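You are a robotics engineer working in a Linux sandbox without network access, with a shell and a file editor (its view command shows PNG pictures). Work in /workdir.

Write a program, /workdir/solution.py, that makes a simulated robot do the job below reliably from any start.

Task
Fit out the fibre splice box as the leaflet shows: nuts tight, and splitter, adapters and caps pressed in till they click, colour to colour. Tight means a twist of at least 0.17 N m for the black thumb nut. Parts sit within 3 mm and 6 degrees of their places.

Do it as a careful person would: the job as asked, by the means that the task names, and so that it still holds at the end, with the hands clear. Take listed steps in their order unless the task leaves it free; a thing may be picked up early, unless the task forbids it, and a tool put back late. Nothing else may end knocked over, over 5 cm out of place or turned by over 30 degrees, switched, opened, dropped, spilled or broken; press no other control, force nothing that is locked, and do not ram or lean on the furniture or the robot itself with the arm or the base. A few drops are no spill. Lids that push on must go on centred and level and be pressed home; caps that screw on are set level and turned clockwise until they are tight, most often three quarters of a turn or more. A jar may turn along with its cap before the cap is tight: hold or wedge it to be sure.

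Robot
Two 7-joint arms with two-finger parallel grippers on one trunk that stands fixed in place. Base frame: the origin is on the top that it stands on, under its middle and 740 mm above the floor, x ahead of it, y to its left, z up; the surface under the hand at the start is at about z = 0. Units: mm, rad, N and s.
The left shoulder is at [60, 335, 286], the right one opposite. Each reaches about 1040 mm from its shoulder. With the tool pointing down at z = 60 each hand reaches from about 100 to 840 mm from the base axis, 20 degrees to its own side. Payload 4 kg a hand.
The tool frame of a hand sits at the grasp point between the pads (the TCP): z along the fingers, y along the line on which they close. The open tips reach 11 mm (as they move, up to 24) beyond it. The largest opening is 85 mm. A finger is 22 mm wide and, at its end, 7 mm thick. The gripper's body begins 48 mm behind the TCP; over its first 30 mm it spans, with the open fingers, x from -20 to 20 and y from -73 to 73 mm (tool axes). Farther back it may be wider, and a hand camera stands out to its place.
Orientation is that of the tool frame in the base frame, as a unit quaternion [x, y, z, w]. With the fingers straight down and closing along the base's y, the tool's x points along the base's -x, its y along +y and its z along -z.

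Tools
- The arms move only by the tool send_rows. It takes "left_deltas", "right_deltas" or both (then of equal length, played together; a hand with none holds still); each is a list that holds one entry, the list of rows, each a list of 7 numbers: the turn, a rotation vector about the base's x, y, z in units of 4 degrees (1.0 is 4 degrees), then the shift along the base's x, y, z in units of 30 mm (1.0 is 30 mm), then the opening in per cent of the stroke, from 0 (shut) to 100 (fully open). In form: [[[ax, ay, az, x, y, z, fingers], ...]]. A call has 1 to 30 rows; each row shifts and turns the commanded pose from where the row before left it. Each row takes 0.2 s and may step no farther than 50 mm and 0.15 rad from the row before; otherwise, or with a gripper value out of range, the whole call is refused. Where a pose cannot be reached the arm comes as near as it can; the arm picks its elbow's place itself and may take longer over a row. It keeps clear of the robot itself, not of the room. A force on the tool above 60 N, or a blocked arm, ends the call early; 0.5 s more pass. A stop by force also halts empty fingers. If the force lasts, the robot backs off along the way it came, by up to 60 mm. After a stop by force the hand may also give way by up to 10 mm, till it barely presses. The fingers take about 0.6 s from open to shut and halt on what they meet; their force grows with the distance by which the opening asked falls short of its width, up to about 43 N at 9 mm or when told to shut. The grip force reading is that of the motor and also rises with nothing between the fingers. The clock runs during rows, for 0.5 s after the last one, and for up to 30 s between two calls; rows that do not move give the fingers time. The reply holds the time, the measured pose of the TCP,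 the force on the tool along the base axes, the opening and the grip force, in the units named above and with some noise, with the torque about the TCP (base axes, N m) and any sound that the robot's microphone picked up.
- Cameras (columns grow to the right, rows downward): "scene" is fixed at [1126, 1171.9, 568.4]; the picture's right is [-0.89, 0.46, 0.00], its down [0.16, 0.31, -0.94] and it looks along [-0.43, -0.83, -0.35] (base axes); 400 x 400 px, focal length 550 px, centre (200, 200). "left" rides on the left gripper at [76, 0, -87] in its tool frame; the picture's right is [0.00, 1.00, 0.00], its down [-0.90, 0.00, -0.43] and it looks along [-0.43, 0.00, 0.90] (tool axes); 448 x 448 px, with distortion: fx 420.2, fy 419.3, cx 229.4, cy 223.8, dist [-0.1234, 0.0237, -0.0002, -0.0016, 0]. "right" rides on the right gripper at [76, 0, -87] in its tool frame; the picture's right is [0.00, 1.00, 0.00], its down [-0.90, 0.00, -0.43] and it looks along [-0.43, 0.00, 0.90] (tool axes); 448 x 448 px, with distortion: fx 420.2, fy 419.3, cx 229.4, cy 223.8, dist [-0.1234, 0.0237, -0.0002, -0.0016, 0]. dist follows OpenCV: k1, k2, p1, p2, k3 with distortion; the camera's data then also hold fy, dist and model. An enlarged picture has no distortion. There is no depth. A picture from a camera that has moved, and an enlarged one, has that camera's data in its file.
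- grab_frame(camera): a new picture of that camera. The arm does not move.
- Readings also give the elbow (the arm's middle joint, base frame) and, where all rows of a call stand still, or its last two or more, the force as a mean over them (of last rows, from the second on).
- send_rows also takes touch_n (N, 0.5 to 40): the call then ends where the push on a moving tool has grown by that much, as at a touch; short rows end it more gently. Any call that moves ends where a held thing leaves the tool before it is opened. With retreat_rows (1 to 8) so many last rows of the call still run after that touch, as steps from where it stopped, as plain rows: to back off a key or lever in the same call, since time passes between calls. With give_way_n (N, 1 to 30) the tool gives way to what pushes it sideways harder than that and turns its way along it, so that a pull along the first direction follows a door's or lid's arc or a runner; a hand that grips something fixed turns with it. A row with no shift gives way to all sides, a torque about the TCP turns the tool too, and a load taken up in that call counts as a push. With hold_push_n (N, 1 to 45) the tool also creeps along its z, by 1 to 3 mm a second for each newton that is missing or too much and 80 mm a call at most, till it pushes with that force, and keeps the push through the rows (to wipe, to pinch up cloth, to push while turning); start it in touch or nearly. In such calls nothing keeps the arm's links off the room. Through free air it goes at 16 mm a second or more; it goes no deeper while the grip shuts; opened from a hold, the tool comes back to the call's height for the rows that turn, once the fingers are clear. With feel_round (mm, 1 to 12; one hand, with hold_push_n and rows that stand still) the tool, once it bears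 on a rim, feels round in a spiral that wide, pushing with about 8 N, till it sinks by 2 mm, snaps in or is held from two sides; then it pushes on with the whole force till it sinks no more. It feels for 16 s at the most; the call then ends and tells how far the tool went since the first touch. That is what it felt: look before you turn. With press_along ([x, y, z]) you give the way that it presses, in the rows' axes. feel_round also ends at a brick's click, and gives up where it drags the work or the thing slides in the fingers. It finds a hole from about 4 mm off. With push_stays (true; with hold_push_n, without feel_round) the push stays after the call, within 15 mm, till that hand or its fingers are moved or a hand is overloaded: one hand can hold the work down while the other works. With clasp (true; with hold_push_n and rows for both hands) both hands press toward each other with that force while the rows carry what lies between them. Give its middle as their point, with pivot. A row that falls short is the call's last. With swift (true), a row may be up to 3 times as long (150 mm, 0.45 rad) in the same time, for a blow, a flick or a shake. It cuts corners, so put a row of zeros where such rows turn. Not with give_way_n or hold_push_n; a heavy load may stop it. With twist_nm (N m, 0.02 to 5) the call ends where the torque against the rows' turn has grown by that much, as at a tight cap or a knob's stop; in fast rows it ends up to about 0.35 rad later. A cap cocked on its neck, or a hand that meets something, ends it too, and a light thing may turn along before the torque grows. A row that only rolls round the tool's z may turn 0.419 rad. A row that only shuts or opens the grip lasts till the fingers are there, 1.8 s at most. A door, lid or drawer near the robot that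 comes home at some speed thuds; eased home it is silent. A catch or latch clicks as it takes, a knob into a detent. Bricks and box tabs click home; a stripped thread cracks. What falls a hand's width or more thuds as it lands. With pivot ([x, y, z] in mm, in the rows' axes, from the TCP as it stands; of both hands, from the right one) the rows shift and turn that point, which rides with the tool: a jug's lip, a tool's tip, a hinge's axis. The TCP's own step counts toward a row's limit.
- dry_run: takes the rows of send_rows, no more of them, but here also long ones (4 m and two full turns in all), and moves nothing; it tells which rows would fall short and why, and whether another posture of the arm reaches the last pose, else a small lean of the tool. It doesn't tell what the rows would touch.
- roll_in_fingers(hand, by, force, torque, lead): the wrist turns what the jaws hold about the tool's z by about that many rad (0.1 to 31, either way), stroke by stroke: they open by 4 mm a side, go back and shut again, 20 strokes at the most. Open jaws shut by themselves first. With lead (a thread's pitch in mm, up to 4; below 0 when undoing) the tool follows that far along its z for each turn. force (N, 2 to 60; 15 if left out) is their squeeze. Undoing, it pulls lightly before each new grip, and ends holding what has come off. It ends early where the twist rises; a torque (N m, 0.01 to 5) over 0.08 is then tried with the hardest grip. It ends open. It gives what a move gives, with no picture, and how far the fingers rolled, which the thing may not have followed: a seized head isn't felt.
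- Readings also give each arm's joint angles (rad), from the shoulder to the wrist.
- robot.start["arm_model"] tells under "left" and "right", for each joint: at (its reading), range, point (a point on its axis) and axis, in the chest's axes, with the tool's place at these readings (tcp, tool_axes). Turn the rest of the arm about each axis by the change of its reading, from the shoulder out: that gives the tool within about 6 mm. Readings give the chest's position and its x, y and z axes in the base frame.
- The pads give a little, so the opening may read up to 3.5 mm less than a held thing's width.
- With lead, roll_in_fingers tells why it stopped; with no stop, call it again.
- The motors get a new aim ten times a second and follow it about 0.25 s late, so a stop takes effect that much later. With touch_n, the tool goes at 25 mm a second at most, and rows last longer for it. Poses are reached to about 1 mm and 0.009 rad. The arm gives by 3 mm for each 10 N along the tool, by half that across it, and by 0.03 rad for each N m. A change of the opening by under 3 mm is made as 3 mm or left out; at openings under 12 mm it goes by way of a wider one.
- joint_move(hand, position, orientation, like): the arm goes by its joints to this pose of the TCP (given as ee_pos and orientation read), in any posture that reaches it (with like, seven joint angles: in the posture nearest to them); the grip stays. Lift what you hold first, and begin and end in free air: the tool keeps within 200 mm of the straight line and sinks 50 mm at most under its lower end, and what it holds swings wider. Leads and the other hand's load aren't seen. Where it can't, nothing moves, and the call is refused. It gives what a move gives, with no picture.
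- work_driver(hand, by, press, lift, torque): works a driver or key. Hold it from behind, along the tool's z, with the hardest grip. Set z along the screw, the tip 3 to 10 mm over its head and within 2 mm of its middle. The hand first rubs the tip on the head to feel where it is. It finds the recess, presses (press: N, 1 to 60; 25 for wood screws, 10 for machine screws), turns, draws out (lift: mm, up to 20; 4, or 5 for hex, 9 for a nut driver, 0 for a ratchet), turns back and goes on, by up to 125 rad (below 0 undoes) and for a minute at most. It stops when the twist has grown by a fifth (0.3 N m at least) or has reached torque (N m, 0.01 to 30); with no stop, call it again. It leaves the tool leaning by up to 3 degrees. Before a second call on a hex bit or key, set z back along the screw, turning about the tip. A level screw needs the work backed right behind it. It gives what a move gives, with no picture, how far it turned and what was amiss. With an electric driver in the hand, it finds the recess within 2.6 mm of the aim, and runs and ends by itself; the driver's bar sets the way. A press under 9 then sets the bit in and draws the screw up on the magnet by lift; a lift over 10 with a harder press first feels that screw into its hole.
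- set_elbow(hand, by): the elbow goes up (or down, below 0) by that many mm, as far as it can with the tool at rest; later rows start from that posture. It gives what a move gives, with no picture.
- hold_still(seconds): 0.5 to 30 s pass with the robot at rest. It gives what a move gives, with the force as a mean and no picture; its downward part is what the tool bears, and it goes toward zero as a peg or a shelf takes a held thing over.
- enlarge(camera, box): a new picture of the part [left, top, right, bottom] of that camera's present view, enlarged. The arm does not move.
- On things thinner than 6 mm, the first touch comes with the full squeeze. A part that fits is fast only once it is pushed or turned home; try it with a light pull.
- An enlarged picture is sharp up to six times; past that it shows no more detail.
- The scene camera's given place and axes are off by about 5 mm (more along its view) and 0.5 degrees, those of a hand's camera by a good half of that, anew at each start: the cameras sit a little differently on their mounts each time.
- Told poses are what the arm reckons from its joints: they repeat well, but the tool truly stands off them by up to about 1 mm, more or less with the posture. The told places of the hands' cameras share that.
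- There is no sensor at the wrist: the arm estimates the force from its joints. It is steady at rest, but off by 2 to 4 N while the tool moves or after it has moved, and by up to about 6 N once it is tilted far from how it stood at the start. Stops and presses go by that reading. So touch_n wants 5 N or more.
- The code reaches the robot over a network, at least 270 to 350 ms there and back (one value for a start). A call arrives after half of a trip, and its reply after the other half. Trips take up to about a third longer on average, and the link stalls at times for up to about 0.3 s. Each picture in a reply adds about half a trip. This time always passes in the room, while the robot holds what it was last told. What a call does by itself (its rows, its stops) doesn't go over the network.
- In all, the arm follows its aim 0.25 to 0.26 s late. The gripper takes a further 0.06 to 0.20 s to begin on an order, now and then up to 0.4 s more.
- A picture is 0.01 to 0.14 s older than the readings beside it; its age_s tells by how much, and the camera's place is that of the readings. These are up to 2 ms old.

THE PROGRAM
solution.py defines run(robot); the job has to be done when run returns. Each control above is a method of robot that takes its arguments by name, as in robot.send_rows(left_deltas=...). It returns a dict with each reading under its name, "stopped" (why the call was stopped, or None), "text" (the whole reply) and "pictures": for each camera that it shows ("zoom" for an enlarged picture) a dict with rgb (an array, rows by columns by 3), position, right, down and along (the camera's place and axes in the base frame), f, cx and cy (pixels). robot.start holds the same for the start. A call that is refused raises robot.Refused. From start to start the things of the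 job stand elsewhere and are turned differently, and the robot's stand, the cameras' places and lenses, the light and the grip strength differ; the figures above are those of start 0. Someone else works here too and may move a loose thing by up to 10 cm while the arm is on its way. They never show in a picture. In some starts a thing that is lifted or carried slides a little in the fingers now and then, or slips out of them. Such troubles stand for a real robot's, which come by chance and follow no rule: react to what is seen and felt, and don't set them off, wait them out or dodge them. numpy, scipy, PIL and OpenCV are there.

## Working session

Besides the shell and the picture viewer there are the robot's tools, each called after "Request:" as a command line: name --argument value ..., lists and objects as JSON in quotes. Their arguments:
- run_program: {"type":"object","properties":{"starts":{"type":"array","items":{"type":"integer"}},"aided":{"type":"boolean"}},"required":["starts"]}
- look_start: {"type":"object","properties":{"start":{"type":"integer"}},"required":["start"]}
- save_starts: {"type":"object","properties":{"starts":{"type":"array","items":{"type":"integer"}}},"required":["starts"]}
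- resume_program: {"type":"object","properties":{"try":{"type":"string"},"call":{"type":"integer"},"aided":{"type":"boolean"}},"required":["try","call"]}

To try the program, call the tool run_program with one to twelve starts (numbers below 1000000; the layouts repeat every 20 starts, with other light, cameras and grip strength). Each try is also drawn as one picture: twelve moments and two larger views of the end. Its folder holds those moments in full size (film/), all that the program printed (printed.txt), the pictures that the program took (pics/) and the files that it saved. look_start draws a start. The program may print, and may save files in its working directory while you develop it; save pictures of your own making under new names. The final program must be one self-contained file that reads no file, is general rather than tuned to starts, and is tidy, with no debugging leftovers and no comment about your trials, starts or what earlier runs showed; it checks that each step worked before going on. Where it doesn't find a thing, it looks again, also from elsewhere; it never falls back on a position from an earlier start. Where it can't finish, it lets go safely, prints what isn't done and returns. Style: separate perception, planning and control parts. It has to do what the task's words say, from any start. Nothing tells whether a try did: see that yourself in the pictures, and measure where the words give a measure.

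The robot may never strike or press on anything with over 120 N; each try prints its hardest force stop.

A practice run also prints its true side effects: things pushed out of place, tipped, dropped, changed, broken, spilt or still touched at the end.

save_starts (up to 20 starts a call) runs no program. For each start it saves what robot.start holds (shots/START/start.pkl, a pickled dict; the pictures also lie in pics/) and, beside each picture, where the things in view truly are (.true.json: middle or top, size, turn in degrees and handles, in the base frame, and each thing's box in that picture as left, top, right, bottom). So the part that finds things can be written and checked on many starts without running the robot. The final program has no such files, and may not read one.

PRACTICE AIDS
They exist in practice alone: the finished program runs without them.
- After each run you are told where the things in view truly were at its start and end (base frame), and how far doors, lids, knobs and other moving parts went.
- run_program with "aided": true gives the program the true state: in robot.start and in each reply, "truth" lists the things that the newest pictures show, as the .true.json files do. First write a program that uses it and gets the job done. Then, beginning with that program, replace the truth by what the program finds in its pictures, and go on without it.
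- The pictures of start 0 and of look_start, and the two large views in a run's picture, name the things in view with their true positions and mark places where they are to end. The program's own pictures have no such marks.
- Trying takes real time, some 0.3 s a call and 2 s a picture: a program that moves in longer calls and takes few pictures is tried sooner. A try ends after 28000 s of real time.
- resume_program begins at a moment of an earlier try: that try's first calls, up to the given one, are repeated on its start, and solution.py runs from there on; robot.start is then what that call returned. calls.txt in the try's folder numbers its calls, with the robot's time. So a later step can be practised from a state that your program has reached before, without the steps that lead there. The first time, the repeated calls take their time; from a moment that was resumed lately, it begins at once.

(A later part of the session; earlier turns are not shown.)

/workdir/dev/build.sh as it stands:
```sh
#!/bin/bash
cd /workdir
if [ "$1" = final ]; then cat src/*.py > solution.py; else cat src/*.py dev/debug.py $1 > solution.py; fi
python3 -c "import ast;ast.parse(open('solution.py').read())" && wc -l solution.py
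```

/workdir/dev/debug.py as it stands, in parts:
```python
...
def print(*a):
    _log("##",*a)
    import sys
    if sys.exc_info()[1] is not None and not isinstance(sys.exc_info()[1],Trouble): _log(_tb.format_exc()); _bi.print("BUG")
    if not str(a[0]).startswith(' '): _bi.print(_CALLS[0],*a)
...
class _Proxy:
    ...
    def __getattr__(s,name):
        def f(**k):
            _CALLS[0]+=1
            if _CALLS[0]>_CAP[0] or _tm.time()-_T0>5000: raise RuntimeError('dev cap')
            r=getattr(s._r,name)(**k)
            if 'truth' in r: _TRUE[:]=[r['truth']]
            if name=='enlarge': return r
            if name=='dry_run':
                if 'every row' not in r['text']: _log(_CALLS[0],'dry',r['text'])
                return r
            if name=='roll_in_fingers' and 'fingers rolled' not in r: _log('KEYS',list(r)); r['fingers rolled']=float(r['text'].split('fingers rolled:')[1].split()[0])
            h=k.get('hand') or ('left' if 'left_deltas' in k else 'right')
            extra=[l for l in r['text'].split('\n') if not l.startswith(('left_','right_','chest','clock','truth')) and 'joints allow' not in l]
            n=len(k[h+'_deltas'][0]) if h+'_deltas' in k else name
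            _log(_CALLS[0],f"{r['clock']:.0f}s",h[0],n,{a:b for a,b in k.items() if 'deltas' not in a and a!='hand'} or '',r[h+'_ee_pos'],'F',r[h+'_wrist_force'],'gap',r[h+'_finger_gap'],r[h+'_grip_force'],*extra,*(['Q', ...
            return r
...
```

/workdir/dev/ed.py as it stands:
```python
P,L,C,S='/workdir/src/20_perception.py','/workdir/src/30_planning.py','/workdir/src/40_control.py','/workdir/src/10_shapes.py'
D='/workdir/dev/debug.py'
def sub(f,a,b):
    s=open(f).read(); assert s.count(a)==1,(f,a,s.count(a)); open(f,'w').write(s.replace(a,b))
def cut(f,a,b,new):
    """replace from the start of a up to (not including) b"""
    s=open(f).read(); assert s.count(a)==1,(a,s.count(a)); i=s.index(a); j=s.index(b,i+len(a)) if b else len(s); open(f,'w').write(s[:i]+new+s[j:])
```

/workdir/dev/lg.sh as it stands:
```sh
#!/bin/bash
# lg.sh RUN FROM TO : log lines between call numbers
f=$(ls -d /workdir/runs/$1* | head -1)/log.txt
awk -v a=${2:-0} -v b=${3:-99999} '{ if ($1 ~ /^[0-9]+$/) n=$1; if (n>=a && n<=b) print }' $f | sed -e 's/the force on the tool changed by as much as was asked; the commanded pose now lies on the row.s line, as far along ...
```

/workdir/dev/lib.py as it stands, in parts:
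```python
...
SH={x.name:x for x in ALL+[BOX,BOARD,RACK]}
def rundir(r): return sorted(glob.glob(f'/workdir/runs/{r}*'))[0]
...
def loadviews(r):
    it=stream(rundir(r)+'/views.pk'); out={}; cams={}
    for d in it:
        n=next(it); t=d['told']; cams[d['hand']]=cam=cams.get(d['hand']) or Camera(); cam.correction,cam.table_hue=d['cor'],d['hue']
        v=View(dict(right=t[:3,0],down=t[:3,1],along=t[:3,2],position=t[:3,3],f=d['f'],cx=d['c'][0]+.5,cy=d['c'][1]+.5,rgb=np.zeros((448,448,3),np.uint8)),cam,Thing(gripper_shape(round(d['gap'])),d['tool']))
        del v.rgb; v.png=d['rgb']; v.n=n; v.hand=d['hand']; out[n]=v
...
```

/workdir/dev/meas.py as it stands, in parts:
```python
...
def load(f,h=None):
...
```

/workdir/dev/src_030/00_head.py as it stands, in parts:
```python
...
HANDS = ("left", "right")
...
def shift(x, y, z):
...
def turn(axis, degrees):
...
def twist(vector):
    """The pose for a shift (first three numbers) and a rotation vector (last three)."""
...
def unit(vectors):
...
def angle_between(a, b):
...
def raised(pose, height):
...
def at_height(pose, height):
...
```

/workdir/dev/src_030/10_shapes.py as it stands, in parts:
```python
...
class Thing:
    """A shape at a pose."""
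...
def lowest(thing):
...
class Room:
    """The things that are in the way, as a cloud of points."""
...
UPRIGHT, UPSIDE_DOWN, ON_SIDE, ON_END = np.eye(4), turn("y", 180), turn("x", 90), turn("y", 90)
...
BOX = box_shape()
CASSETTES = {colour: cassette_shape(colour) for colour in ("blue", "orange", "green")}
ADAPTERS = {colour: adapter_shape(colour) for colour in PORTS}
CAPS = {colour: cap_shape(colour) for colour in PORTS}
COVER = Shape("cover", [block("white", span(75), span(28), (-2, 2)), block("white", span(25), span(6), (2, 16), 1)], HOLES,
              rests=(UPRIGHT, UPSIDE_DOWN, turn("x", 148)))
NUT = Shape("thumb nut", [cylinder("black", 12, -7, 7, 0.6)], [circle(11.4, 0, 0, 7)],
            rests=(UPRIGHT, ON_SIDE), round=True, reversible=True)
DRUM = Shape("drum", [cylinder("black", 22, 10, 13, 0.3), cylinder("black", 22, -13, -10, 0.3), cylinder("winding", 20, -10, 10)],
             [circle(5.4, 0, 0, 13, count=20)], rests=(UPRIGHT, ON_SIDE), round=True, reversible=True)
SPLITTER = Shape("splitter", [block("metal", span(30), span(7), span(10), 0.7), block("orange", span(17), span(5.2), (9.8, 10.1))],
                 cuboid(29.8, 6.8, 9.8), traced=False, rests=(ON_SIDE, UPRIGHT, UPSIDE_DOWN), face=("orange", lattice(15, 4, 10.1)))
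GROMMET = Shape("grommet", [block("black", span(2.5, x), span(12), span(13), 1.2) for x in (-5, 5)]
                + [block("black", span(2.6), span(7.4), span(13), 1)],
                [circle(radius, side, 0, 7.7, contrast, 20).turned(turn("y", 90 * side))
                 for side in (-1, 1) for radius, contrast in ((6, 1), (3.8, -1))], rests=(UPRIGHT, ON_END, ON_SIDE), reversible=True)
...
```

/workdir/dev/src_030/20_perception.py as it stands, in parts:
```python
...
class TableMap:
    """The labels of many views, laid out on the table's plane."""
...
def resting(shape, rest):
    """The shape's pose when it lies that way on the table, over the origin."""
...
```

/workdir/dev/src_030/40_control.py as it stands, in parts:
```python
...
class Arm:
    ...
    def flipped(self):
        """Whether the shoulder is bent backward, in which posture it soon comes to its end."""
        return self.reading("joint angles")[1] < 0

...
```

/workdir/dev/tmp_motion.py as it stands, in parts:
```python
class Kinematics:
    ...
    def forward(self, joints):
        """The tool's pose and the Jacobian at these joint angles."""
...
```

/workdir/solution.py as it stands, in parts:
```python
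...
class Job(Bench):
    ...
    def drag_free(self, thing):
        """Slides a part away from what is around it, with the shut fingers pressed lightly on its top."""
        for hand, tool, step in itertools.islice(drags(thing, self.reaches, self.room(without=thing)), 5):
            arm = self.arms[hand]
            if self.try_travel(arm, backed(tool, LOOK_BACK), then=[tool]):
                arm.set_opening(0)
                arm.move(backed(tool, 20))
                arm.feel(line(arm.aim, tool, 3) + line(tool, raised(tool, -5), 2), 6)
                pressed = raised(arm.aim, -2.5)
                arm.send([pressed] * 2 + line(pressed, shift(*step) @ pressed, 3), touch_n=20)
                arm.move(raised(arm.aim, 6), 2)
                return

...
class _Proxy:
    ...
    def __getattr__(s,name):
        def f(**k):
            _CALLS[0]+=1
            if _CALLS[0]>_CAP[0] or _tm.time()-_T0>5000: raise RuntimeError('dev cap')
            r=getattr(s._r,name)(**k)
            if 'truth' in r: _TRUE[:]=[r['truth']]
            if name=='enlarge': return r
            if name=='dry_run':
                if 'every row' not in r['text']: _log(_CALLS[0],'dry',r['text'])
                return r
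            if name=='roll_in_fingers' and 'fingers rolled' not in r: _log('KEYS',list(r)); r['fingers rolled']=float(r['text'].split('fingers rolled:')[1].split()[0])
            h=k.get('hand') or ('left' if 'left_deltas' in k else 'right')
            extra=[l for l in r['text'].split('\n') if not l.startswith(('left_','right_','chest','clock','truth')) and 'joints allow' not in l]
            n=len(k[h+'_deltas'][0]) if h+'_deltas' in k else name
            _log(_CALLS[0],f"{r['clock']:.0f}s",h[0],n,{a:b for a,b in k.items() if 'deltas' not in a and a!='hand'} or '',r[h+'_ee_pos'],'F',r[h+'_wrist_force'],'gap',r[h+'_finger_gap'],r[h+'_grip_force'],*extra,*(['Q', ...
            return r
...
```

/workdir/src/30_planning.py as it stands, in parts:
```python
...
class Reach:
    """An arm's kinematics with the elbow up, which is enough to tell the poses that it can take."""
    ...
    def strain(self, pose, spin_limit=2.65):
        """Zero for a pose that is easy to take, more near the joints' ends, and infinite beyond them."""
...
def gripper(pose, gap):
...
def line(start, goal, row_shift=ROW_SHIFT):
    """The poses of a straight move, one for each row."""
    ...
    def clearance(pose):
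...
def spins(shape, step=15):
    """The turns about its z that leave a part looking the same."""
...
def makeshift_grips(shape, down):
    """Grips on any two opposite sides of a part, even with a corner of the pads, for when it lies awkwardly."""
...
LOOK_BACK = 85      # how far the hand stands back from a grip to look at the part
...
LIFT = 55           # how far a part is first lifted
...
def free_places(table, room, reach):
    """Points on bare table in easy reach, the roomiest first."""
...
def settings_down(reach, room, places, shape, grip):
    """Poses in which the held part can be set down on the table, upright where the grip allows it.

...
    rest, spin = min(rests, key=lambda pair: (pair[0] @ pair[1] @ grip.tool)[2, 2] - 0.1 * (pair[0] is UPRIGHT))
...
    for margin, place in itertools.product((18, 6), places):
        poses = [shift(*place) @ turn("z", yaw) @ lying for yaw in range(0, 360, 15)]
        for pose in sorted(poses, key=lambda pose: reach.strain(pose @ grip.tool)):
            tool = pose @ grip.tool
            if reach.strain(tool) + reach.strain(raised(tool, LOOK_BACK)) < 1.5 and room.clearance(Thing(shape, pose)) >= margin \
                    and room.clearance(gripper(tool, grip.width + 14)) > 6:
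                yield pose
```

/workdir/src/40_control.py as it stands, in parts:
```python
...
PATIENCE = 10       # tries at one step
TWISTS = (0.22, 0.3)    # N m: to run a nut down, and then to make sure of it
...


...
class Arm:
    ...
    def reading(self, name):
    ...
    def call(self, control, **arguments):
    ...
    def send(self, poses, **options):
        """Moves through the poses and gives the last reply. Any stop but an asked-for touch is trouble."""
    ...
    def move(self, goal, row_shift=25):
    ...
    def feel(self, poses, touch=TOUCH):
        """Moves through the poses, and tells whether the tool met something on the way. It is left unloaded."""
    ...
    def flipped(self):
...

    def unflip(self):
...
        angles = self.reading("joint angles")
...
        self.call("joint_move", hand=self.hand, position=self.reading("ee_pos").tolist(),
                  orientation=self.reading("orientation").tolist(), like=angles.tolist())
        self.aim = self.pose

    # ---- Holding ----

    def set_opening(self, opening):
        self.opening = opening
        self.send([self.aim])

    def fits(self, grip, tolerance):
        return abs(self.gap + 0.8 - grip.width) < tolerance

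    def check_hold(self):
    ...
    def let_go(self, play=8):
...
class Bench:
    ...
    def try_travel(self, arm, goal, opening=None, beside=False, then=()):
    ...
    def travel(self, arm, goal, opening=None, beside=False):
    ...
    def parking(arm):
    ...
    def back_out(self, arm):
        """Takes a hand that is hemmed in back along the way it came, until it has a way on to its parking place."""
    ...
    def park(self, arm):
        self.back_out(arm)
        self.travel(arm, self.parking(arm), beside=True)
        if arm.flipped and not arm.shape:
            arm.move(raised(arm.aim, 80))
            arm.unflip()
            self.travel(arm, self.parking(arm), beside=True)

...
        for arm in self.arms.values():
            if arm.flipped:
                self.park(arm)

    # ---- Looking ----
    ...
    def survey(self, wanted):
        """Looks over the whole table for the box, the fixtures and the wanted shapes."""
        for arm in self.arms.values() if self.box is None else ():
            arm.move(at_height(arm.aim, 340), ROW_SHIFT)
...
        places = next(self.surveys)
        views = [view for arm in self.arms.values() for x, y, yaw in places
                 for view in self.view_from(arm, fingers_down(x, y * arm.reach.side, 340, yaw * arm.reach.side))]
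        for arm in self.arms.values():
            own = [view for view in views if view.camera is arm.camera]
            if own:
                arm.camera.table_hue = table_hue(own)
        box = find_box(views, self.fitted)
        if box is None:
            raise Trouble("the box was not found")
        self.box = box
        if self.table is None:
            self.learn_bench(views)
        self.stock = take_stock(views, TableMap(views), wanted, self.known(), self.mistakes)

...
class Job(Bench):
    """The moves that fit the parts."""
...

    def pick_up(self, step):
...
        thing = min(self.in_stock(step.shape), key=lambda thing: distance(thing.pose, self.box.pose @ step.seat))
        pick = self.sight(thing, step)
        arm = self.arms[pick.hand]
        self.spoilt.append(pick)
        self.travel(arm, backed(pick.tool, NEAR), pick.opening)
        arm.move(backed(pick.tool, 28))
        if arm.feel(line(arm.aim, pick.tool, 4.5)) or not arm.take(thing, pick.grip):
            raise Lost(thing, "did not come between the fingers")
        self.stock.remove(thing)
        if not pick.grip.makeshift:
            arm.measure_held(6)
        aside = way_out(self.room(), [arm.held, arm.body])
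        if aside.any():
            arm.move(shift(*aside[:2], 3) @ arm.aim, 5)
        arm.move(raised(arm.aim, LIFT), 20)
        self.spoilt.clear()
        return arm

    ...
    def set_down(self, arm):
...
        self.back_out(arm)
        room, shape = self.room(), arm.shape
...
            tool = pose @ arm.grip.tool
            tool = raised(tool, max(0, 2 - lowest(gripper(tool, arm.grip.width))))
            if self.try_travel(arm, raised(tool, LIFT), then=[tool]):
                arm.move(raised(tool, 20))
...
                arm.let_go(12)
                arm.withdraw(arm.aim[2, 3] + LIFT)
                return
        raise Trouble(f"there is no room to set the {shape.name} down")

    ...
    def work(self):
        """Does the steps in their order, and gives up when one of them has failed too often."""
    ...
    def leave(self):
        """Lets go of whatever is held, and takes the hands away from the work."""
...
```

```bash
cd /workdir; cat > dev/e.py <<'EOF'
exec(open('/workdir/dev/ed.py').read())
cut(C,'''        """Whether the shoulder is bent backward, in which''','''        self.call("joint_move"''','''        """Whether the shoulder or the wrist is bent backward, in which posture the arm soon comes to its end."""
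        return any(self.reading("joint angles")[joint] < 0 for joint in BENDS)

    def unflip(self):
        """Takes the same pose with the shoulder and the wrist bent forward. The hand swings about on the way."""
        angles = self.reading("joint angles")
        for joint in BENDS:
            if angles[joint] < 0:
                rolls = [joint - 1, joint + 1]
                angles[joint] *= -1
                angles[rolls] -= np.copysign(math.pi, angles[rolls])
''')
sub(C,'''TWISTS = (0.22, 0.3)    # N m: to run a nut down, and then to make sure of it
''','''TWISTS = (0.22, 0.3)    # N m: to run a nut down, and then to make sure of it
BENDS = (1, 5)      # the joints that bend the shoulder and the wrist
''')
sub(C,'''            self.travel(arm, self.parking(arm), beside=True)

    # ---- Looking ----''','''            self.travel(arm, self.parking(arm), beside=True)

    def straighten(self):
        for arm in self.arms.values():
            if arm.flipped:
                self.park(arm)

    # ---- Looking ----''')
sub(C,'''        for arm in self.arms.values():
            if arm.flipped:
                self.park(arm)
        places = next''','''        self.straighten()
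        places = next''')
sub(C,'''    def pick_up(self, step):
''','''    def pick_up(self, step):
        self.straighten()
''')
cut(C,'''        """Sets the held part down on a free piece''','''                arm.let_go(12)''','''        """Sets the held part down on a free piece of the table, or else on whatever is under where it was taken."""
        self.back_out(arm)
        room, shape = self.room(), arm.shape
        poses = settings_down(arm.reach, room, free_places(self.table, room, arm.reach), shape, arm.grip)
        for pose in (*itertools.islice(poses, 8), arm.taken_from):
            tool = pose @ arm.grip.tool
            tool = raised(tool, max(0, 2 - lowest(gripper(tool, arm.grip.width))))
            if self.try_travel(arm, raised(tool, LIFT), then=[tool]):
                arm.move(raised(tool, 20))
                arm.feel(line(arm.aim, raised(tool, -3 - lowest(Thing(shape, pose))), 2.5), 6)
                self.stock.append(arm.held)
''')
cut(L,'''    """Poses in which the held part can be set down on the table''','''    for margin, place in itertools.product((18, 6)''','''    """Poses in which the held part can be set down on the table, upright where the grip allows it.

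    Where the hand would have to lie too flat, the part is set on an edge, from which it tips into its rest."""
    rests = [(rest, spin) for rest in (*shape.rests, UPSIDE_DOWN) for spin in spins(shape, 5)]
    rest, spin = min(rests, key=lambda pair: (pair[0] @ pair[1] @ grip.tool)[2, 2] - 0.1 * (pair[0] is UPRIGHT))
    fingers = (rest @ spin @ grip.tool)[:3, 2]
    tip = unit(np.cross(fingers, -Z)) * math.radians(max(0, angle_between(fingers, -Z) - 45))
    lying = resting(shape, twist([0, 0, 0, *tip]) @ rest @ spin)
''')
sub(D,"r[h+'_joint angles'][1]<0.1 or","min(r[h+'_joint angles'][1],r[h+'_joint angles'][5])<0.1 or")
EOF
python3 dev/e.py; cat dev/x_sub.py; ls dev/t2[0-9].py; cat dev/t25.py
```

```text
def _run(robot):
    job = Job(robot)
    job.survey()
    for step in job.steps[7:]:
        print(step.shape.name)
        try: job.put(job.fetch(step), step)
        except Trouble as e:
            print('TROUBLE',e); break
dev/t20.py
dev/t21.py
dev/t22.py
dev/t23.py
dev/t24.py
dev/t25.py
dev/t26.py
dev/t27.py
dev/t28.py
dev/t29.py
# plan the whole job on every layout from the first survey of a saved run
import os; os.environ['OMP_NUM_THREADS']=os.environ['OPENBLAS_NUM_THREADS']='1'
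from lib import *
from multiprocessing import Pool
runs={}
for d in sorted(glob.glob('/workdir/runs/019_*')+glob.glob('/workdir/runs/02[0-5]_*')):
    if glob.glob(d+'/stock??.pk') and os.path.exists(d+'/views.pk'): runs[int(d.split('start')[-1])%20]=os.path.basename(d)
def one(s):
    r=runs[s]; st=[Thing(SH[n],p) for n,p in pickle.load(open(sorted(glob.glob(rundir(r)+'/stock??.pk'))[0],'rb'))]; start=pickle.load(open(f'../shots/{s}/start.pkl','rb'))
    R={h:Reach(start,h) for h in HANDS}; box=[t for t in st if t.shape is BOX][0]; poses={h:fingers_down(460,400*R[h].side,300,90*R[h].side) for h in HANDS}
    tm=TableMap(list(loadviews(r).values())[:10]); o=[]; t0=time.time()
    for step in leaflet():
        c=[t for t in st if t.shape is step.shape and not hasattr(t,'done')]
        if not c: o.append('missing'); continue
        t=c[0]; st.remove(t); room=Room(st); seat=box.pose@step.seat
        pk=next(picks(t,seat,R,room,poses),None)
        if pk is None: o.append(f'{t.shape.name} NOPICK {ps(t.pose)}')
        else:
            lean=angle_between(pk.tool[:3,2],-Z); d=''
            if next(placings(R[pk.hand],room,seat,t.shape,pk.grip),None) is None:
                hg=handover_grips(t.shape,pk.grip); pl=meeting_places(tm,room,R[pk.hand]); oh=HANDS[1-HANDS.index(pk.hand)]
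                if hg:
                    hp=next(handover_poses(R[pk.hand],R[oh],room,pl,pk.grip,hg[0]),None)
                    d='H' if hp is not None and next(placings(R[oh],room,seat,t.shape,hg[0]),None) else 'H-FAIL'
                    if hp is not None and hp[2,3]>120: d+=str(hp[:3,3])
                else: d='R' if next(settings_down(R[pk.hand],room,free_places(tm,room,R[pk.hand]),t.shape,pk.grip),None) is not None else 'R-FAIL'
            if lean>5 or d not in('','H') or pk.opening-pk.grip.width<10 or pk.grip.cost>0.4: o.append(f'{t.shape.kind} {pk.hand[0]} L{lean:.0f} w{pk.grip.width} p{pk.opening-pk.grip.width} {d}')
        n=Thing(t.shape,seat); n.done=1; st.append(n)
    return s,round(time.time()-t0),o
with Pool(2) as p:
    for x in p.imap(one,sorted(runs)): print(*x)
```

```bash
cd /workdir; cat > dev/e.py <<'EOF'
exec(open('/workdir/dev/ed.py').read())
cut(C,'''        angles = self.reading("joint angles")
        for joint in BENDS:''','''
    # ---- Holding''','''        for joint in BENDS:
            angles, rolls = self.reading("joint angles"), [joint - 1, joint + 1]
            if angles[joint] < 0:
                angles[joint] *= -1
                angles[rolls] -= np.copysign(math.pi, angles[rolls])
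                self.call("joint_move", hand=self.hand, position=self.reading("ee_pos").tolist(),
                          orientation=self.reading("orientation").tolist(), like=angles.tolist())
                self.aim = self.pose
''')
EOF
python3 dev/e.py; cat > dev/t36.py <<'EOF'
# every makeshift grip can be set down
import os; os.environ['OMP_NUM_THREADS']=os.environ['OPENBLAS_NUM_THREADS']='1'
from lib import *
from multiprocessing import Pool
runs={}
for d in sorted(glob.glob('/workdir/runs/02[89]_*')):
    if glob.glob(d+'/stock??.pk') and os.path.exists(d+'/views.pk'): runs[int(d.split('start')[-1])%20]=os.path.basename(d)
def one(s):
    r=runs[s]; st=[Thing(SH[n],p) for n,p in pickle.load(open(sorted(glob.glob(rundir(r)+'/stock??.pk'))[0],'rb'))]; start=pickle.load(open(f'../shots/{s}/start.pkl','rb'))
    R={h:Reach(start,h) for h in HANDS}; box=[t for t in st if t.shape is BOX][0]
    tm=TableMap(list(loadviews(r).values())[:10]); o=[]; t0=time.time(); rng=np.random.default_rng(s); n=0; worst=0
    for sh in (CASSETTES['blue'],COVER,NUT,DRUM,SPLITTER,GROMMET,ADAPTERS['red'],CAPS['red']):
        room=Room([t for t in st if t.shape is not sh])
        for k in range(4):
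            G=makeshift_grips(sh,unit(rng.normal(size=3)))
            if not G: continue
            g=G[rng.integers(len(G))]; h=HANDS[k%2]; n+=1; t1=time.time()
            P=list(itertools.islice(settings_down(R[h],room,free_places(tm,room,R[h]),sh,g),8)); worst=max(worst,time.time()-t1)
            if not P: o.append(f'{sh.kind} w{g.width} {h[0]} NONE {g.tool[:3,2].round(1)}')
            else:
                lo=lowest(gripper(P[0]@g.tool,g.width))
                if lo<-3: o.append(f'{sh.kind} w{g.width} low {lo:.0f} lean {angle_between((P[0]@g.tool)[:3,2],-Z):.0f}')
    return s,n,round(worst,1),o
with Pool(2) as p:
    for x in p.imap(one,sorted(runs)): print(*x)
EOF
cd dev; timeout 550 python3 t36.py
```

```text
0 32 1.0 ['cover w56 low -3 lean 36', 'nut w24 low -11 lean 39', 'splitter w14 low -14 lean 35', 'grommet w15 low -7 lean 31', 'grommet w24 low -8 lean 45']
1 32 0.1 ['splitter w14 low -6 lean 45', 'grommet w24 low -5 lean 41']
2 32 0.8 []
3 32 0.1 ['cap w21 low -4 lean 38', 'cap w21 low -7 lean 33']
4 32 0.6 ['cover w56 low -5 lean 38', 'splitter w60 low -7 lean 26']
5 32 0.4 ['cover w56 low -10 lean 28', 'cap w21 low -6 lean 27']
6 32 0.5 ['grommet w15 low -7 lean 27', 'cap w21 low -10 lean 33']
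7 32 0.7 ['grommet w15 low -7 lean 33', 'cap w21 low -9 lean 33']
8 32 0.6 ['cassette w56 low -4 lean 38', 'cover w50 low -6 lean 45', 'nut w24 low -11 lean 39', 'splitter w60 low -4 lean 19', 'splitter w60 low -4 lean 45']
9 32 0.8 ['grommet w24 low -4 lean 26']
10 32 0.1 []
11 32 0.4 ['cover w56 low -4 lean 5', 'nut w24 low -5 lean 43']
12 32 1.1 []
13 32 1.1 ['drum w44 low -9 lean 32', 'grommet w24 low -12 lean 40']
14 32 0.8 ['cover w56 r NONE [ 0.8 -0.  -0.6]', 'nut w24 low -9 lean 34', 'grommet w24 low -13 lean 42']
15 32 0.7 ['cover w56 low -7 lean 22', 'grommet w24 low -9 lean 39']
16 32 0.1 ['cap w21 low -4 lean 26']
17 32 0.6 ['cassette w56 low -9 lean 34', 'nut w24 low -3 lean 37', 'splitter w20 low -8 lean 23']
18 32 0.7 ['drum w44 low -8 lean 37', 'cap w21 low -13 lean 45']
19 32 0.8 ['cover w56 low -4 lean 6', 'cap w21 low -3 lean 31']
```

```bash
cd /workdir; cat > dev/x_res.py <<'EOF'

def _run(robot):
    for h in HANDS: robot.start['pictures'][h]=robot._r.grab_frame(camera=h)['pictures'][h]
    job=Job(robot)
    job.fitted=[Thing(s.shape,s.seat) for s in job.steps[:_N]]; job.steps=job.steps[_N:]
    last=job.steps[_K] if len(job.steps)>_K else None; _att=job.attempt
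    def att(step,*a,**k):
        if step is last: raise StopIteration
        _att(step,*a,**k)
    job.attempt=att
    try: job.work()
    except StopIteration: _bi.print('reached')
    job.leave()
EOF
echo "_N,_K=2,1" > /tmp/n.py; dev/build.sh "dev/x_res.py /tmp/n.py"
```

```text
2309 solution.py
```

Request:
resume_program --try "030_start234" --call 279 --aided true

```text
start 234: the program ran to its end; ended at 894 s after 162 calls; force stops 0; side effects: none; picture: runs/034_start234/film.png
truly, at the start (base frame, mm): splice box base middle [489.0, -42.0, 35.0], turned 96.0 degrees; cable grommet middle [291.0, 177.0, 13.0], turned 169.0 degrees; cable grommet middle [416.0, 279.0, 13.0], turned -140.0 degrees; slack fibre drum middle [650.0, -6.0, 13.0], turned -131.0 degrees; blue splice cassette middle [547.0, -275.0, 6.0], turned 90.0 degrees; orange splice cassette middle [426.0, -296.0, 6.0], turned 95.0 degrees; green splice cassette middle [629.0, -317.0, 6.0], turned 85.0 degrees; cassette cover middle [268.0, -322.0, 9.0], turned 3.0 degrees; blue bulkhead adapter middle [339.0, 106.0, 12.0], turned -45.0 degrees; blue sealing cap middle [516.0, 371.0, 9.0], turned -101.0 degrees; green bulkhead adapter middle [650.0, 127.0, 12.0], turned 29.0 degrees; green sealing cap middle [324.0, 312.0, 9.0], turned 20.0 degrees; red bulkhead adapter middle [399.0, 334.0, 12.0], turned 139.0 degrees; red sealing cap middle [580.0, 126.0, 9.0], turned 72.0 degrees; yellow bulkhead adapter middle [311.0, -76.0, 12.0], turned -101.0 degrees; yellow sealing cap middle [357.0, 182.0, 9.0], turned -121.0 degrees
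truly, at the end (base frame, mm): splice box base middle [489.0, -42.0, 35.0], turned 96.0 degrees; cable grommet middle [291.0, 177.0, 13.0], turned 169.0 degrees; cable grommet middle [416.0, 279.0, 13.0], turned -140.0 degrees; slack fibre drum middle [650.0, -6.0, 13.0], turned -131.0 degrees; blue splice cassette middle [438.0, -46.0, 26.0], turned 96.0 degrees; orange splice cassette middle [437.0, -46.0, 38.0], turned 96.0 degrees; green splice cassette middle [438.0, -48.0, 50.0], turned 96.0 degrees; cassette cover middle [268.0, -322.0, 9.0], turned 3.0 degrees; blue bulkhead adapter middle [339.0, 106.0, 12.0], turned -45.0 degrees; blue sealing cap middle [516.0, 371.0, 9.0], turned -101.0 degrees; green bulkhead adapter middle [650.0, 127.0, 12.0], turned 29.0 degrees; green sealing cap middle [324.0, 312.0, 9.0], turned 20.0 degrees; red bulkhead adapter middle [399.0, 334.0, 12.0], turned 139.0 degrees; red sealing cap middle [580.0, 126.0, 9.0], turned 72.0 degrees; yellow bulkhead adapter middle [311.0, -76.0, 12.0], turned -101.0 degrees; yellow sealing cap middle [357.0, 182.0, 9.0], turned -121.0 degrees
reached
```

```bash
cd /workdir; W=230 dev/lg.sh 034_start234 60 9999 | grep -v '^      err' | grep -v ' gap 8[45]' | head -70
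```

```text
   camera [-0.54  0.8  -3.9   0.24  0.31  0.16] (490.1,-41.2,0.0 y95.9 z[0. 0. 1.])
   stock [7, 10, 13, 16, 19, 25, 28, 31, 34, 37] 15 [('yellow cap', [357.0, 183.0, 8.0]), ('thumb nut', [342.0, 30.0, 7.0]), ('blue cap', [515.0, 372.0, 8.0]), ('green cap', [324.0, 312.0, 8.0]), ('grommet', [291.0, 178.0, 13.0]),
   stock [68, 71, 74, 80, 83, 86] 15 [('thumb nut', [342.0, 30.0, 7.0]), ('thumb nut', [556.0, 306.0, 7.0]), ('blue cap', [515.0, 372.0, 9.0]), ('red cap', [580.0, 127.0, 8.0]), ('yellow cap', [357.0, 183.0, 8.0]), ('drum', [651.0
   stock [89, 92, 95] 0 []
   fallen [89, 92, 95] green cassette [490. -40.  20.] 160 (489.7,-40.4,20.0 y0.0 z[0. 0. 1.]) -> (481.7,-102.5,41.6 y91.0 z[0.7  0.07 0.71]) [('TRUE', [482.0, -102.0, 41.0], 91.0, 44)]
   fallen [89, 92, 95, 103, 106] green cassette [ 482. -103.   42.] 20 (481.7,-102.5,41.6 y91.0 z[0.7  0.07 0.71]) -> (482.0,-102.2,42.8 y91.2 z[0.7  0.07 0.71]) [('TRUE', [482.0, -102.0, 41.0], 91.0, 44)]
   pick left MAKESHIFT w 12 play 14 cost 5.0 (456.8,-148.4,71.9 y-73.6 z[ 0.66  0.32 -0.68])
109 790s l 4  [424.2, -164.6, 106.2] F [3.4, 1.7, 0.3] gap 26.4 0.2
110 791s l 2  [438.3, -157.6, 90.5] F [3.2, 1.9, 1.8] gap 26.4 0.0
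111 793s l 8 {'touch_n': 8} [456.8, -148.4, 71.9] F [3.6, 0.9, 1.6] gap 26.4 0.0
112 795s l 1  [456.5, -148.6, 72.1] F [2.8, 0.6, 1.7] gap 11.6 42.3
113 796s l 4  [456.5, -148.7, 127.3] F [4.1, 3.1, -1.4] gap 11.6 42.7
116 804s l 28  [490.4, 212.8, 131.8] F [4.0, 2.1, -0.4] gap 11.6 42.8
117 805s l 3  [490.8, 211.5, 97.8] F [4.6, 1.3, 1.4] gap 11.6 42.8
118 809s l 11 {'touch_n': 6} [491.1, 211.8, 76.6] F [5.1, 0.0, 1.3] gap 12.0 43.0 stopped in row 11: TOUCH
119 810s l 1  [491.2, 211.6, 76.7] F [5.2, -0.2, 1.1] gap 24.4 0.1
121 812s l 4  [466.9, 180.3, 115.8] F [4.9, 1.3, 0.8] gap 24.4 0.0
   recognise [125, 128] green cassette [489.4 260.5  40.7] (492.4,267.5,6.3 y118.7 z[-0.  0.  1.]) [('TRUE', [491.0, 264.0, 8.0], 118.0, 2)]
   fallen [125, 128] green cassette [489. 260.  41.] 20 (492.4,267.5,6.3 y118.7 z[-0.  0.  1.]) -> (491.8,264.9,9.3 y117.7 z[-0.03  0.02  1.  ]) [('TRUE', [491.0, 264.0, 8.0], 118.0, 2)]
   recognise [133, 136] green cassette [491.8 264.9   9.3] (491.2,265.9,6.2 y118.2 z[-0.  0.  1.]) [('TRUE', [491.0, 264.0, 8.0], 118.0, 2)]
   fallen [133, 136] green cassette [492. 265.   9.] 20 (491.2,265.9,6.2 y118.2 z[-0.  0.  1.]) -> (491.1,265.4,7.9 y117.9 z[0.02 0.04 1.  ]) [('TRUE', [491.0, 264.0, 8.0], 118.0, 2)]
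   pick left  w 56 play 14 cost 0.0 (491.2,266.0,22.1 y-61.8 z[ 0. -0. -1.])
139 860s l 4  [491.6, 265.6, 71.9] F [2.0, 0.3, 0.5] gap 70.4 0.0
140 862s l 2  [490.6, 265.6, 49.7] F [2.2, -0.8, 0.5] gap 70.4 0.0
141 864s l 8 {'touch_n': 8} [490.9, 266.1, 22.1] F [1.1, 0.5, 0.0] gap 70.4 0.0
142 866s l 1  [491.0, 265.8, 22.3] F [1.9, 0.8, -3.1] gap 56.0 43.0
   held 143 [-0.8  0.5 -0.3] [-0.1  0.1  0.7] moved 1.0 0.1 (490.4,266.3,6.5 y117.5 z[-0.    0.01  1.  ]) [('TRUE', [491.0, 264.0, 8.0], 118.0, 2)]
144 869s l 4  [491.2, 266.1, 77.3] F [2.1, -0.8, -1.7] gap 56.0 42.8
146 875s l 25  [437.9, -46.8, 124.7] F [1.2, 1.6, -2.5] gap 56.0 42.4
   held 147 [-0.  -0.2 -0.6] [-0.1  0.4 -0. ] moved 0.6 0.4 (437.7,-46.0,109.5 y96.1 z[-0.    0.01  1.  ]) [('TRUE', [438.0, -48.0, 111.0], 96.0, 2)]
     fit measure_box 148 [ 0.2 -0.3 -0.1] [ 0.  0. -0.] support 0.96 
149 879s l 3  [438.3, -47.8, 94.4] F [4.2, 0.5, -1.2] gap 56.0 43.2
150 883s l 19 {'touch_n': 8} [438.6, -46.4, 64.1] F [1.0, 1.9, 1.0] gap 56.0 42.9 stopped in row 15: TOUCH
151 884s l 1  [438.2, -46.9, 63.8] F [1.9, 1.2, 0.9] gap 64.0 0.1
153 886s l 5  [438.7, -47.8, 154.7] F [2.5, 1.9, -2.0] gap 64.0 0.0
     fit measure_box 154 [-0.  -0.3 -0.2] [0. 0. 0.] support 0.99 
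     fit is_on_seat 154 [ 0.5 -0.3 -0.8] [-0.  -0.   0.3] support 0.88 like 0.83
##   DONE green cassette 886
157 892s l 15  [469.5, 480.2, 320.2] F [0.9, 2.7, -0.9] gap 64.0 0.0
real 375 cpu 123
```

```bash
cd /workdir; cat > dev/e.py <<'EOF'
exec(open('/workdir/dev/ed.py').read())
cut(L,'''    lying = resting(shape, twist([0, 0, 0, *tip]) @ rest @ spin)''',None,'''    lying, tipped = resting(shape, rest @ spin), resting(shape, twist([0, 0, 0, *tip]) @ rest @ spin)
    for margin, place in itertools.product((18, 6), places):
        spots = [shift(*place) @ turn("z", yaw) for yaw in range(0, 360, 15)]
        for spot in sorted(spots, key=lambda spot: reach.strain(spot @ tipped @ grip.tool)):
            tool = spot @ tipped @ grip.tool
            if reach.strain(tool) + reach.strain(raised(tool, LOOK_BACK)) < 1.5 and room.clearance(Thing(shape, spot @ lying)) >= margin \\
                    and room.clearance(gripper(tool, grip.width + 14)) > 6:
                yield spot @ tipped
''')
EOF
python3 dev/e.py; cat > dev/x_q.py <<'EOF'

def run(robot):
    for h in HANDS: robot.start['pictures'][h]=robot.grab_frame(camera=h)['pictures'][h]
    job=Job(_Proxy(robot)); arm=job.arms['left']; P=_bi.print
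    def show(tag):
        r=robot.grab_frame(camera='left'); T=r['truth']; T=T['things'] if isinstance(T,dict) else T
        P(tag,arm.reading('ee_pos'),arm.reading('wrist_force'),[(x['centre'],x['yaw'],x.get('tilt')) for x in T if x['name'] in('red sealing cap','splice box base')])
    arm.opening=0; tool=at_height(arm.aim,50.4); show('start')
    arm.feel(line(arm.aim, tool, 3) + line(tool, raised(tool, -5), 2), 6); show('touch')
    pressed=raised(arm.aim,-6); arm.send([pressed]*2,touch_n=25); show('pressed')
    arm.send(line(pressed, shift(0,-22,0) @ pressed, 3), touch_n=20); show('dragged')
    arm.move(raised(arm.aim,10),2); arm.move(raised(arm.aim,50)); show('up')
EOF
dev/build.sh dev/x_q.py
```

```text
2307 solution.py
```

Request:
resume_program --try "030_start239" --call 1298 --aided true

```text
start 239: the program ran to its end; ended at 2545 s after 12 calls; force stops 0; side effects: none; picture: runs/035_start239/film.png
truly, at the start (base frame, mm): splice box base middle [403.0, -78.0, 35.0], turned 45.0 degrees; cable grommet middle [780.0, 17.0, 13.0], turned 149.0 degrees; cable grommet middle [766.0, 189.0, 13.0], turned -104.0 degrees; slack fibre drum middle [457.0, -239.0, 13.0], turned 25.0 degrees; blue splice cassette middle [272.0, -301.0, 6.0], turned 41.0 degrees; orange splice cassette middle [172.0, -230.0, 6.0], turned 79.0 degrees; green splice cassette middle [308.0, -393.0, 6.0], turned 56.0 degrees; cassette cover middle [68.0, -128.0, 9.0], turned -114.0 degrees; blue bulkhead adapter middle [279.0, 7.0, 12.0], turned -147.0 degrees; blue sealing cap middle [669.0, 227.0, 9.0], turned 127.0 degrees; green bulkhead adapter middle [733.0, 73.0, 12.0], turned 110.0 degrees; green sealing cap middle [603.0, -119.0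, 9.0], turned -103.0 degrees; red bulkhead adapter middle [634.0, 62.0, 12.0], turned 146.0 degrees; red sealing cap middle [596.0, 109.0, 9.0], turned -132.0 degrees; yellow bulkhead adapter middle [220.0, -53.0, 12.0], turned -45.0 degrees; yellow sealing cap middle [344.0, 86.0, 9.0], turned 12.0 degrees
truly, at the end (base frame, mm): splice box base middle [403.0, -78.0, 35.0], turned 45.0 degrees; cable grommet middle [327.0, -183.0, 19.0], turned 45.0 degrees; cable grommet middle [508.0, -1.0, 19.0], turned -135.0 degrees; slack fibre drum middle [369.0, -129.0, 19.0], turned 83.0 degrees; blue splice cassette middle [366.0, -40.0, 26.0], turned 45.0 degrees; orange splice cassette middle [366.0, -42.0, 38.0], turned 45.0 degrees; green splice cassette middle [366.0, -42.0, 50.0], turned -135.0 degrees; cassette cover middle [367.0, -42.0, 65.0], turned -135.0 degrees; blue bulkhead adapter middle [397.0, -174.0, 32.0], turned -37.0 degrees; blue sealing cap middle [397.0, -174.0, 47.0], turned 9.0 degrees; green bulkhead adapter middle [431.0, -140.0, 32.0], turned -74.0 degrees; green sealing cap middle [431.0, -140.0, 47.0], turned -112.0 degrees; red bulkhead adapter middle [465.0, -106.0, 32.0], turned 142.0 degrees; red sealing cap middle [393.0, -75.0, 15.0], turned 127.0 degrees; yellow bulkhead adapter middle [499.0, -72.0, 32.0], turned -83.0 degrees; yellow sealing cap middle [344.0, 86.0, 9.0], turned 12.0 degrees
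start [395.4 -77.1  69.9] [-0.9  0.8  0.3] [([403.0, -78.0, 35.0], 45.0, 0), ([393.0, -68.0, 17.0], -155.0, 90)]
touch [395.8 -77.1  51.7] [0.2 1.2 1.5] [([403.0, -78.0, 35.0], 45.0, 0), ([393.0, -68.0, 17.0], -155.0, 90)]
pressed [396.8 -76.9  51.5] [-0.2  3.7 10.7] [([403.0, -78.0, 35.0], 45.0, 0), ([394.0, -68.0, 17.0], -155.0, 89)]
dragged [ 396.7 -101.3   48.7] [ 1.6 -1.1  4. ] [([403.0, -78.0, 35.0], 45.0, 0), ([395.0, -82.0, 19.0], 125.0, 32)]
up [395.5 -99.5 105.7] [1.4 1.1 0.1] [([403.0, -78.0, 35.0], 45.0, 0), ([393.0, -75.0, 15.0], 127.0, 0)]
```

```bash
cd /workdir; cat > dev/e.py <<'EOF'
exec(open('/workdir/dev/ed.py').read())
sub(C,'pressed = raised(arm.aim, -2.5)','pressed = raised(arm.aim, -5.5)')
sub(C,'with the shut fingers pressed lightly on its top.','with the shut fingers pressed on its top.')
EOF
python3 dev/e.py; diff -r dev/src_030 src; dev/build.sh final; cat > dev/lint.py <<'EOF'
import ast,re,collections,builtins
s=open('/workdir/solution.py').read(); t=ast.parse(s)
words=collections.Counter(re.findall(r'[A-Za-z_]\w*',s))
defs=set()
for n in ast.walk(t):
    if isinstance(n,(ast.FunctionDef,ast.ClassDef)): defs.add(n.name)
    if isinstance(n,(ast.Import,ast.ImportFrom)): defs|={a.asname or a.name for a in n.names}
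    if isinstance(n,ast.Name) and isinstance(n.ctx,ast.Store): defs.add(n.id)
    if isinstance(n,ast.arg): defs.add(n.arg)
    if isinstance(n,ast.ExceptHandler) and n.name: defs.add(n.name)
loads={n.id for n in ast.walk(t) if isinstance(n,ast.Name) and isinstance(n.ctx,ast.Load)}
attrs={n.attr for n in ast.walk(t) if isinstance(n,ast.Attribute) and isinstance(n.ctx,ast.Load)}
print('unused',sorted(defs-loads-attrs))
print('undefined',sorted(loads-defs-set(dir(builtins))))
print('attr stored never read',{n.attr for n in ast.walk(t) if isinstance(n,ast.Attribute) and isinstance(n.ctx,ast.Store)}-attrs)
for f in ast.walk(t):
    if isinstance(f,ast.FunctionDef):
        st={n.id for n in ast.walk(f) if isinstance(n,ast.Name) and isinstance(n.ctx,ast.Store)}|{a.arg for a in f.args.args}
        ld={n.id for n in ast.walk(f) if isinstance(n,ast.Name) and isinstance(n.ctx,ast.Load)}
        if st-ld-{'_','self'}: print(f.name,st-ld-{'_','self'})
print('longest',max(map(len,s.split('\n'))),sum(len(l)>130 for l in s.split('\n')))
EOF
python3 dev/lint.py; grep -n -i -E 'truth|open\(|pickle|debug|trial|start [0-9]' solution.py
```

```text
diff -r dev/src_030/30_planning.py src/30_planning.py
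434,435c434,437
<     """Poses in which the held part can be set down on the table, upright where the grip allows it."""
<     rests = [(rest, spin) for rest in shape.rests for spin in spins(shape, 5)]
---
>     """Poses in which the held part can be set down on the table, upright where the grip allows it.
> 
>     Where the hand would have to lie too flat, the part is set on an edge, from which it tips into its rest."""
>     rests = [(rest, spin) for rest in (*shape.rests, UPSIDE_DOWN) for spin in spins(shape, 5)]
437c439,441
<     lying = resting(shape, rest @ spin)
---
>     fingers = (rest @ spin @ grip.tool)[:3, 2]
>     tip = unit(np.cross(fingers, -Z)) * math.radians(max(0, angle_between(fingers, -Z) - 45))
>     lying, tipped = resting(shape, rest @ spin), resting(shape, twist([0, 0, 0, *tip]) @ rest @ spin)
439,442c443,446
<         poses = [shift(*place) @ turn("z", yaw) @ lying for yaw in range(0, 360, 15)]
<         for pose in sorted(poses, key=lambda pose: reach.strain(pose @ grip.tool)):
<             tool = pose @ grip.tool
<             if reach.strain(tool) + reach.strain(raised(tool, LOOK_BACK)) < 1.5 and room.clearance(Thing(shape, pose)) >= margin \
---
>         spots = [shift(*place) @ turn("z", yaw) for yaw in range(0, 360, 15)]
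>         for spot in sorted(spots, key=lambda spot: reach.strain(spot @ tipped @ grip.tool)):
>             tool = spot @ tipped @ grip.tool
>             if reach.strain(tool) + reach.strain(raised(tool, LOOK_BACK)) < 1.5 and room.clearance(Thing(shape, spot @ lying)) >= margin \
444c448
<                 yield pose
---
>                 yield spot @ tipped
diff -r dev/src_030/40_control.py src/40_control.py
12a13
> BENDS = (1, 5)      # the joints that bend the shoulder and the wrist
164,165c165,166
<         """Whether the shoulder is bent backward, in which posture it soon comes to its end."""
<         return self.reading("joint angles")[1] < 0
---
>         """Whether the shoulder or the wrist is bent backward, in which posture the arm soon comes to its end."""
>         return any(self.reading("joint angles")[joint] < 0 for joint in BENDS)
168,173c169,177
<         """Takes the same pose with the shoulder bent forward. The hand swings about on the way."""
<         angles = self.reading("joint angles")
<         angles[:3] = angles[0] - math.copysign(math.pi, angles[0]), -angles[1], angles[2] - math.copysign(math.pi, angles[2])
<         self.call("joint_move", hand=self.hand, position=self.reading("ee_pos").tolist(),
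<                   orientation=self.reading("orientation").tolist(), like=angles.tolist())
<         self.aim = self.pose
---
>         """Takes the same pose with the shoulder and the wrist bent forward. The hand swings about on the way."""
>         for joint in BENDS:
>             angles, rolls = self.reading("joint angles"), [joint - 1, joint + 1]
>             if angles[joint] < 0:
>                 angles[joint] *= -1
>                 angles[rolls] -= np.copysign(math.pi, angles[rolls])
>                 self.call("joint_move", hand=self.hand, position=self.reading("ee_pos").tolist(),
>                           orientation=self.reading("orientation").tolist(), like=angles.tolist())
>                 self.aim = self.pose
305a310,314
>     def straighten(self):
>         for arm in self.arms.values():
>             if arm.flipped:
>                 self.park(arm)
> 
318,320c327
<         for arm in self.arms.values():
<             if arm.flipped:
<                 self.park(arm)
---
>         self.straighten()
446c453
<         """Slides a part away from what is around it, with the shut fingers pressed lightly on its top."""
---
>         """Slides a part away from what is around it, with the shut fingers pressed on its top."""
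453c460
<                 pressed = raised(arm.aim, -2.5)
---
>                 pressed = raised(arm.aim, -5.5)
458a466
>         self.straighten()
517c525
<         """Sets the held part down on a free piece of the table, or else back where it lay."""
---
>         """Sets the held part down on a free piece of the table, or else on whatever is under where it was taken."""
520,521c528,529
<         poses = list(itertools.islice(settings_down(arm.reach, room, free_places(self.table, room, arm.reach), shape, arm.grip), 8))
<         for pose in poses + [arm.taken_from] * (lowest(Thing(shape, arm.taken_from)) < 3):
---
>         poses = settings_down(arm.reach, room, free_places(self.table, room, arm.reach), shape, arm.grip)
>         for pose in (*itertools.islice(poses, 8), arm.taken_from):
526,527c534,535
<                 arm.feel(line(arm.aim, raised(tool, -3), 2.5), 6)
<                 self.stock.append(Thing(shape, pose))
---
>                 arm.feel(line(arm.aim, raised(tool, -3 - lowest(Thing(shape, pose))), 2.5), 6)
>                 self.stock.append(arm.held)
2197 solution.py
unused ['_', 'run']
undefined []
attr stored never read {'thing'}
longest 143 24
```

```bash
cd /workdir; cp -r src dev/src_036; md5sum solution.py
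```

```text
a3b8633170d5972b233b971e320e6f97  solution.py
```

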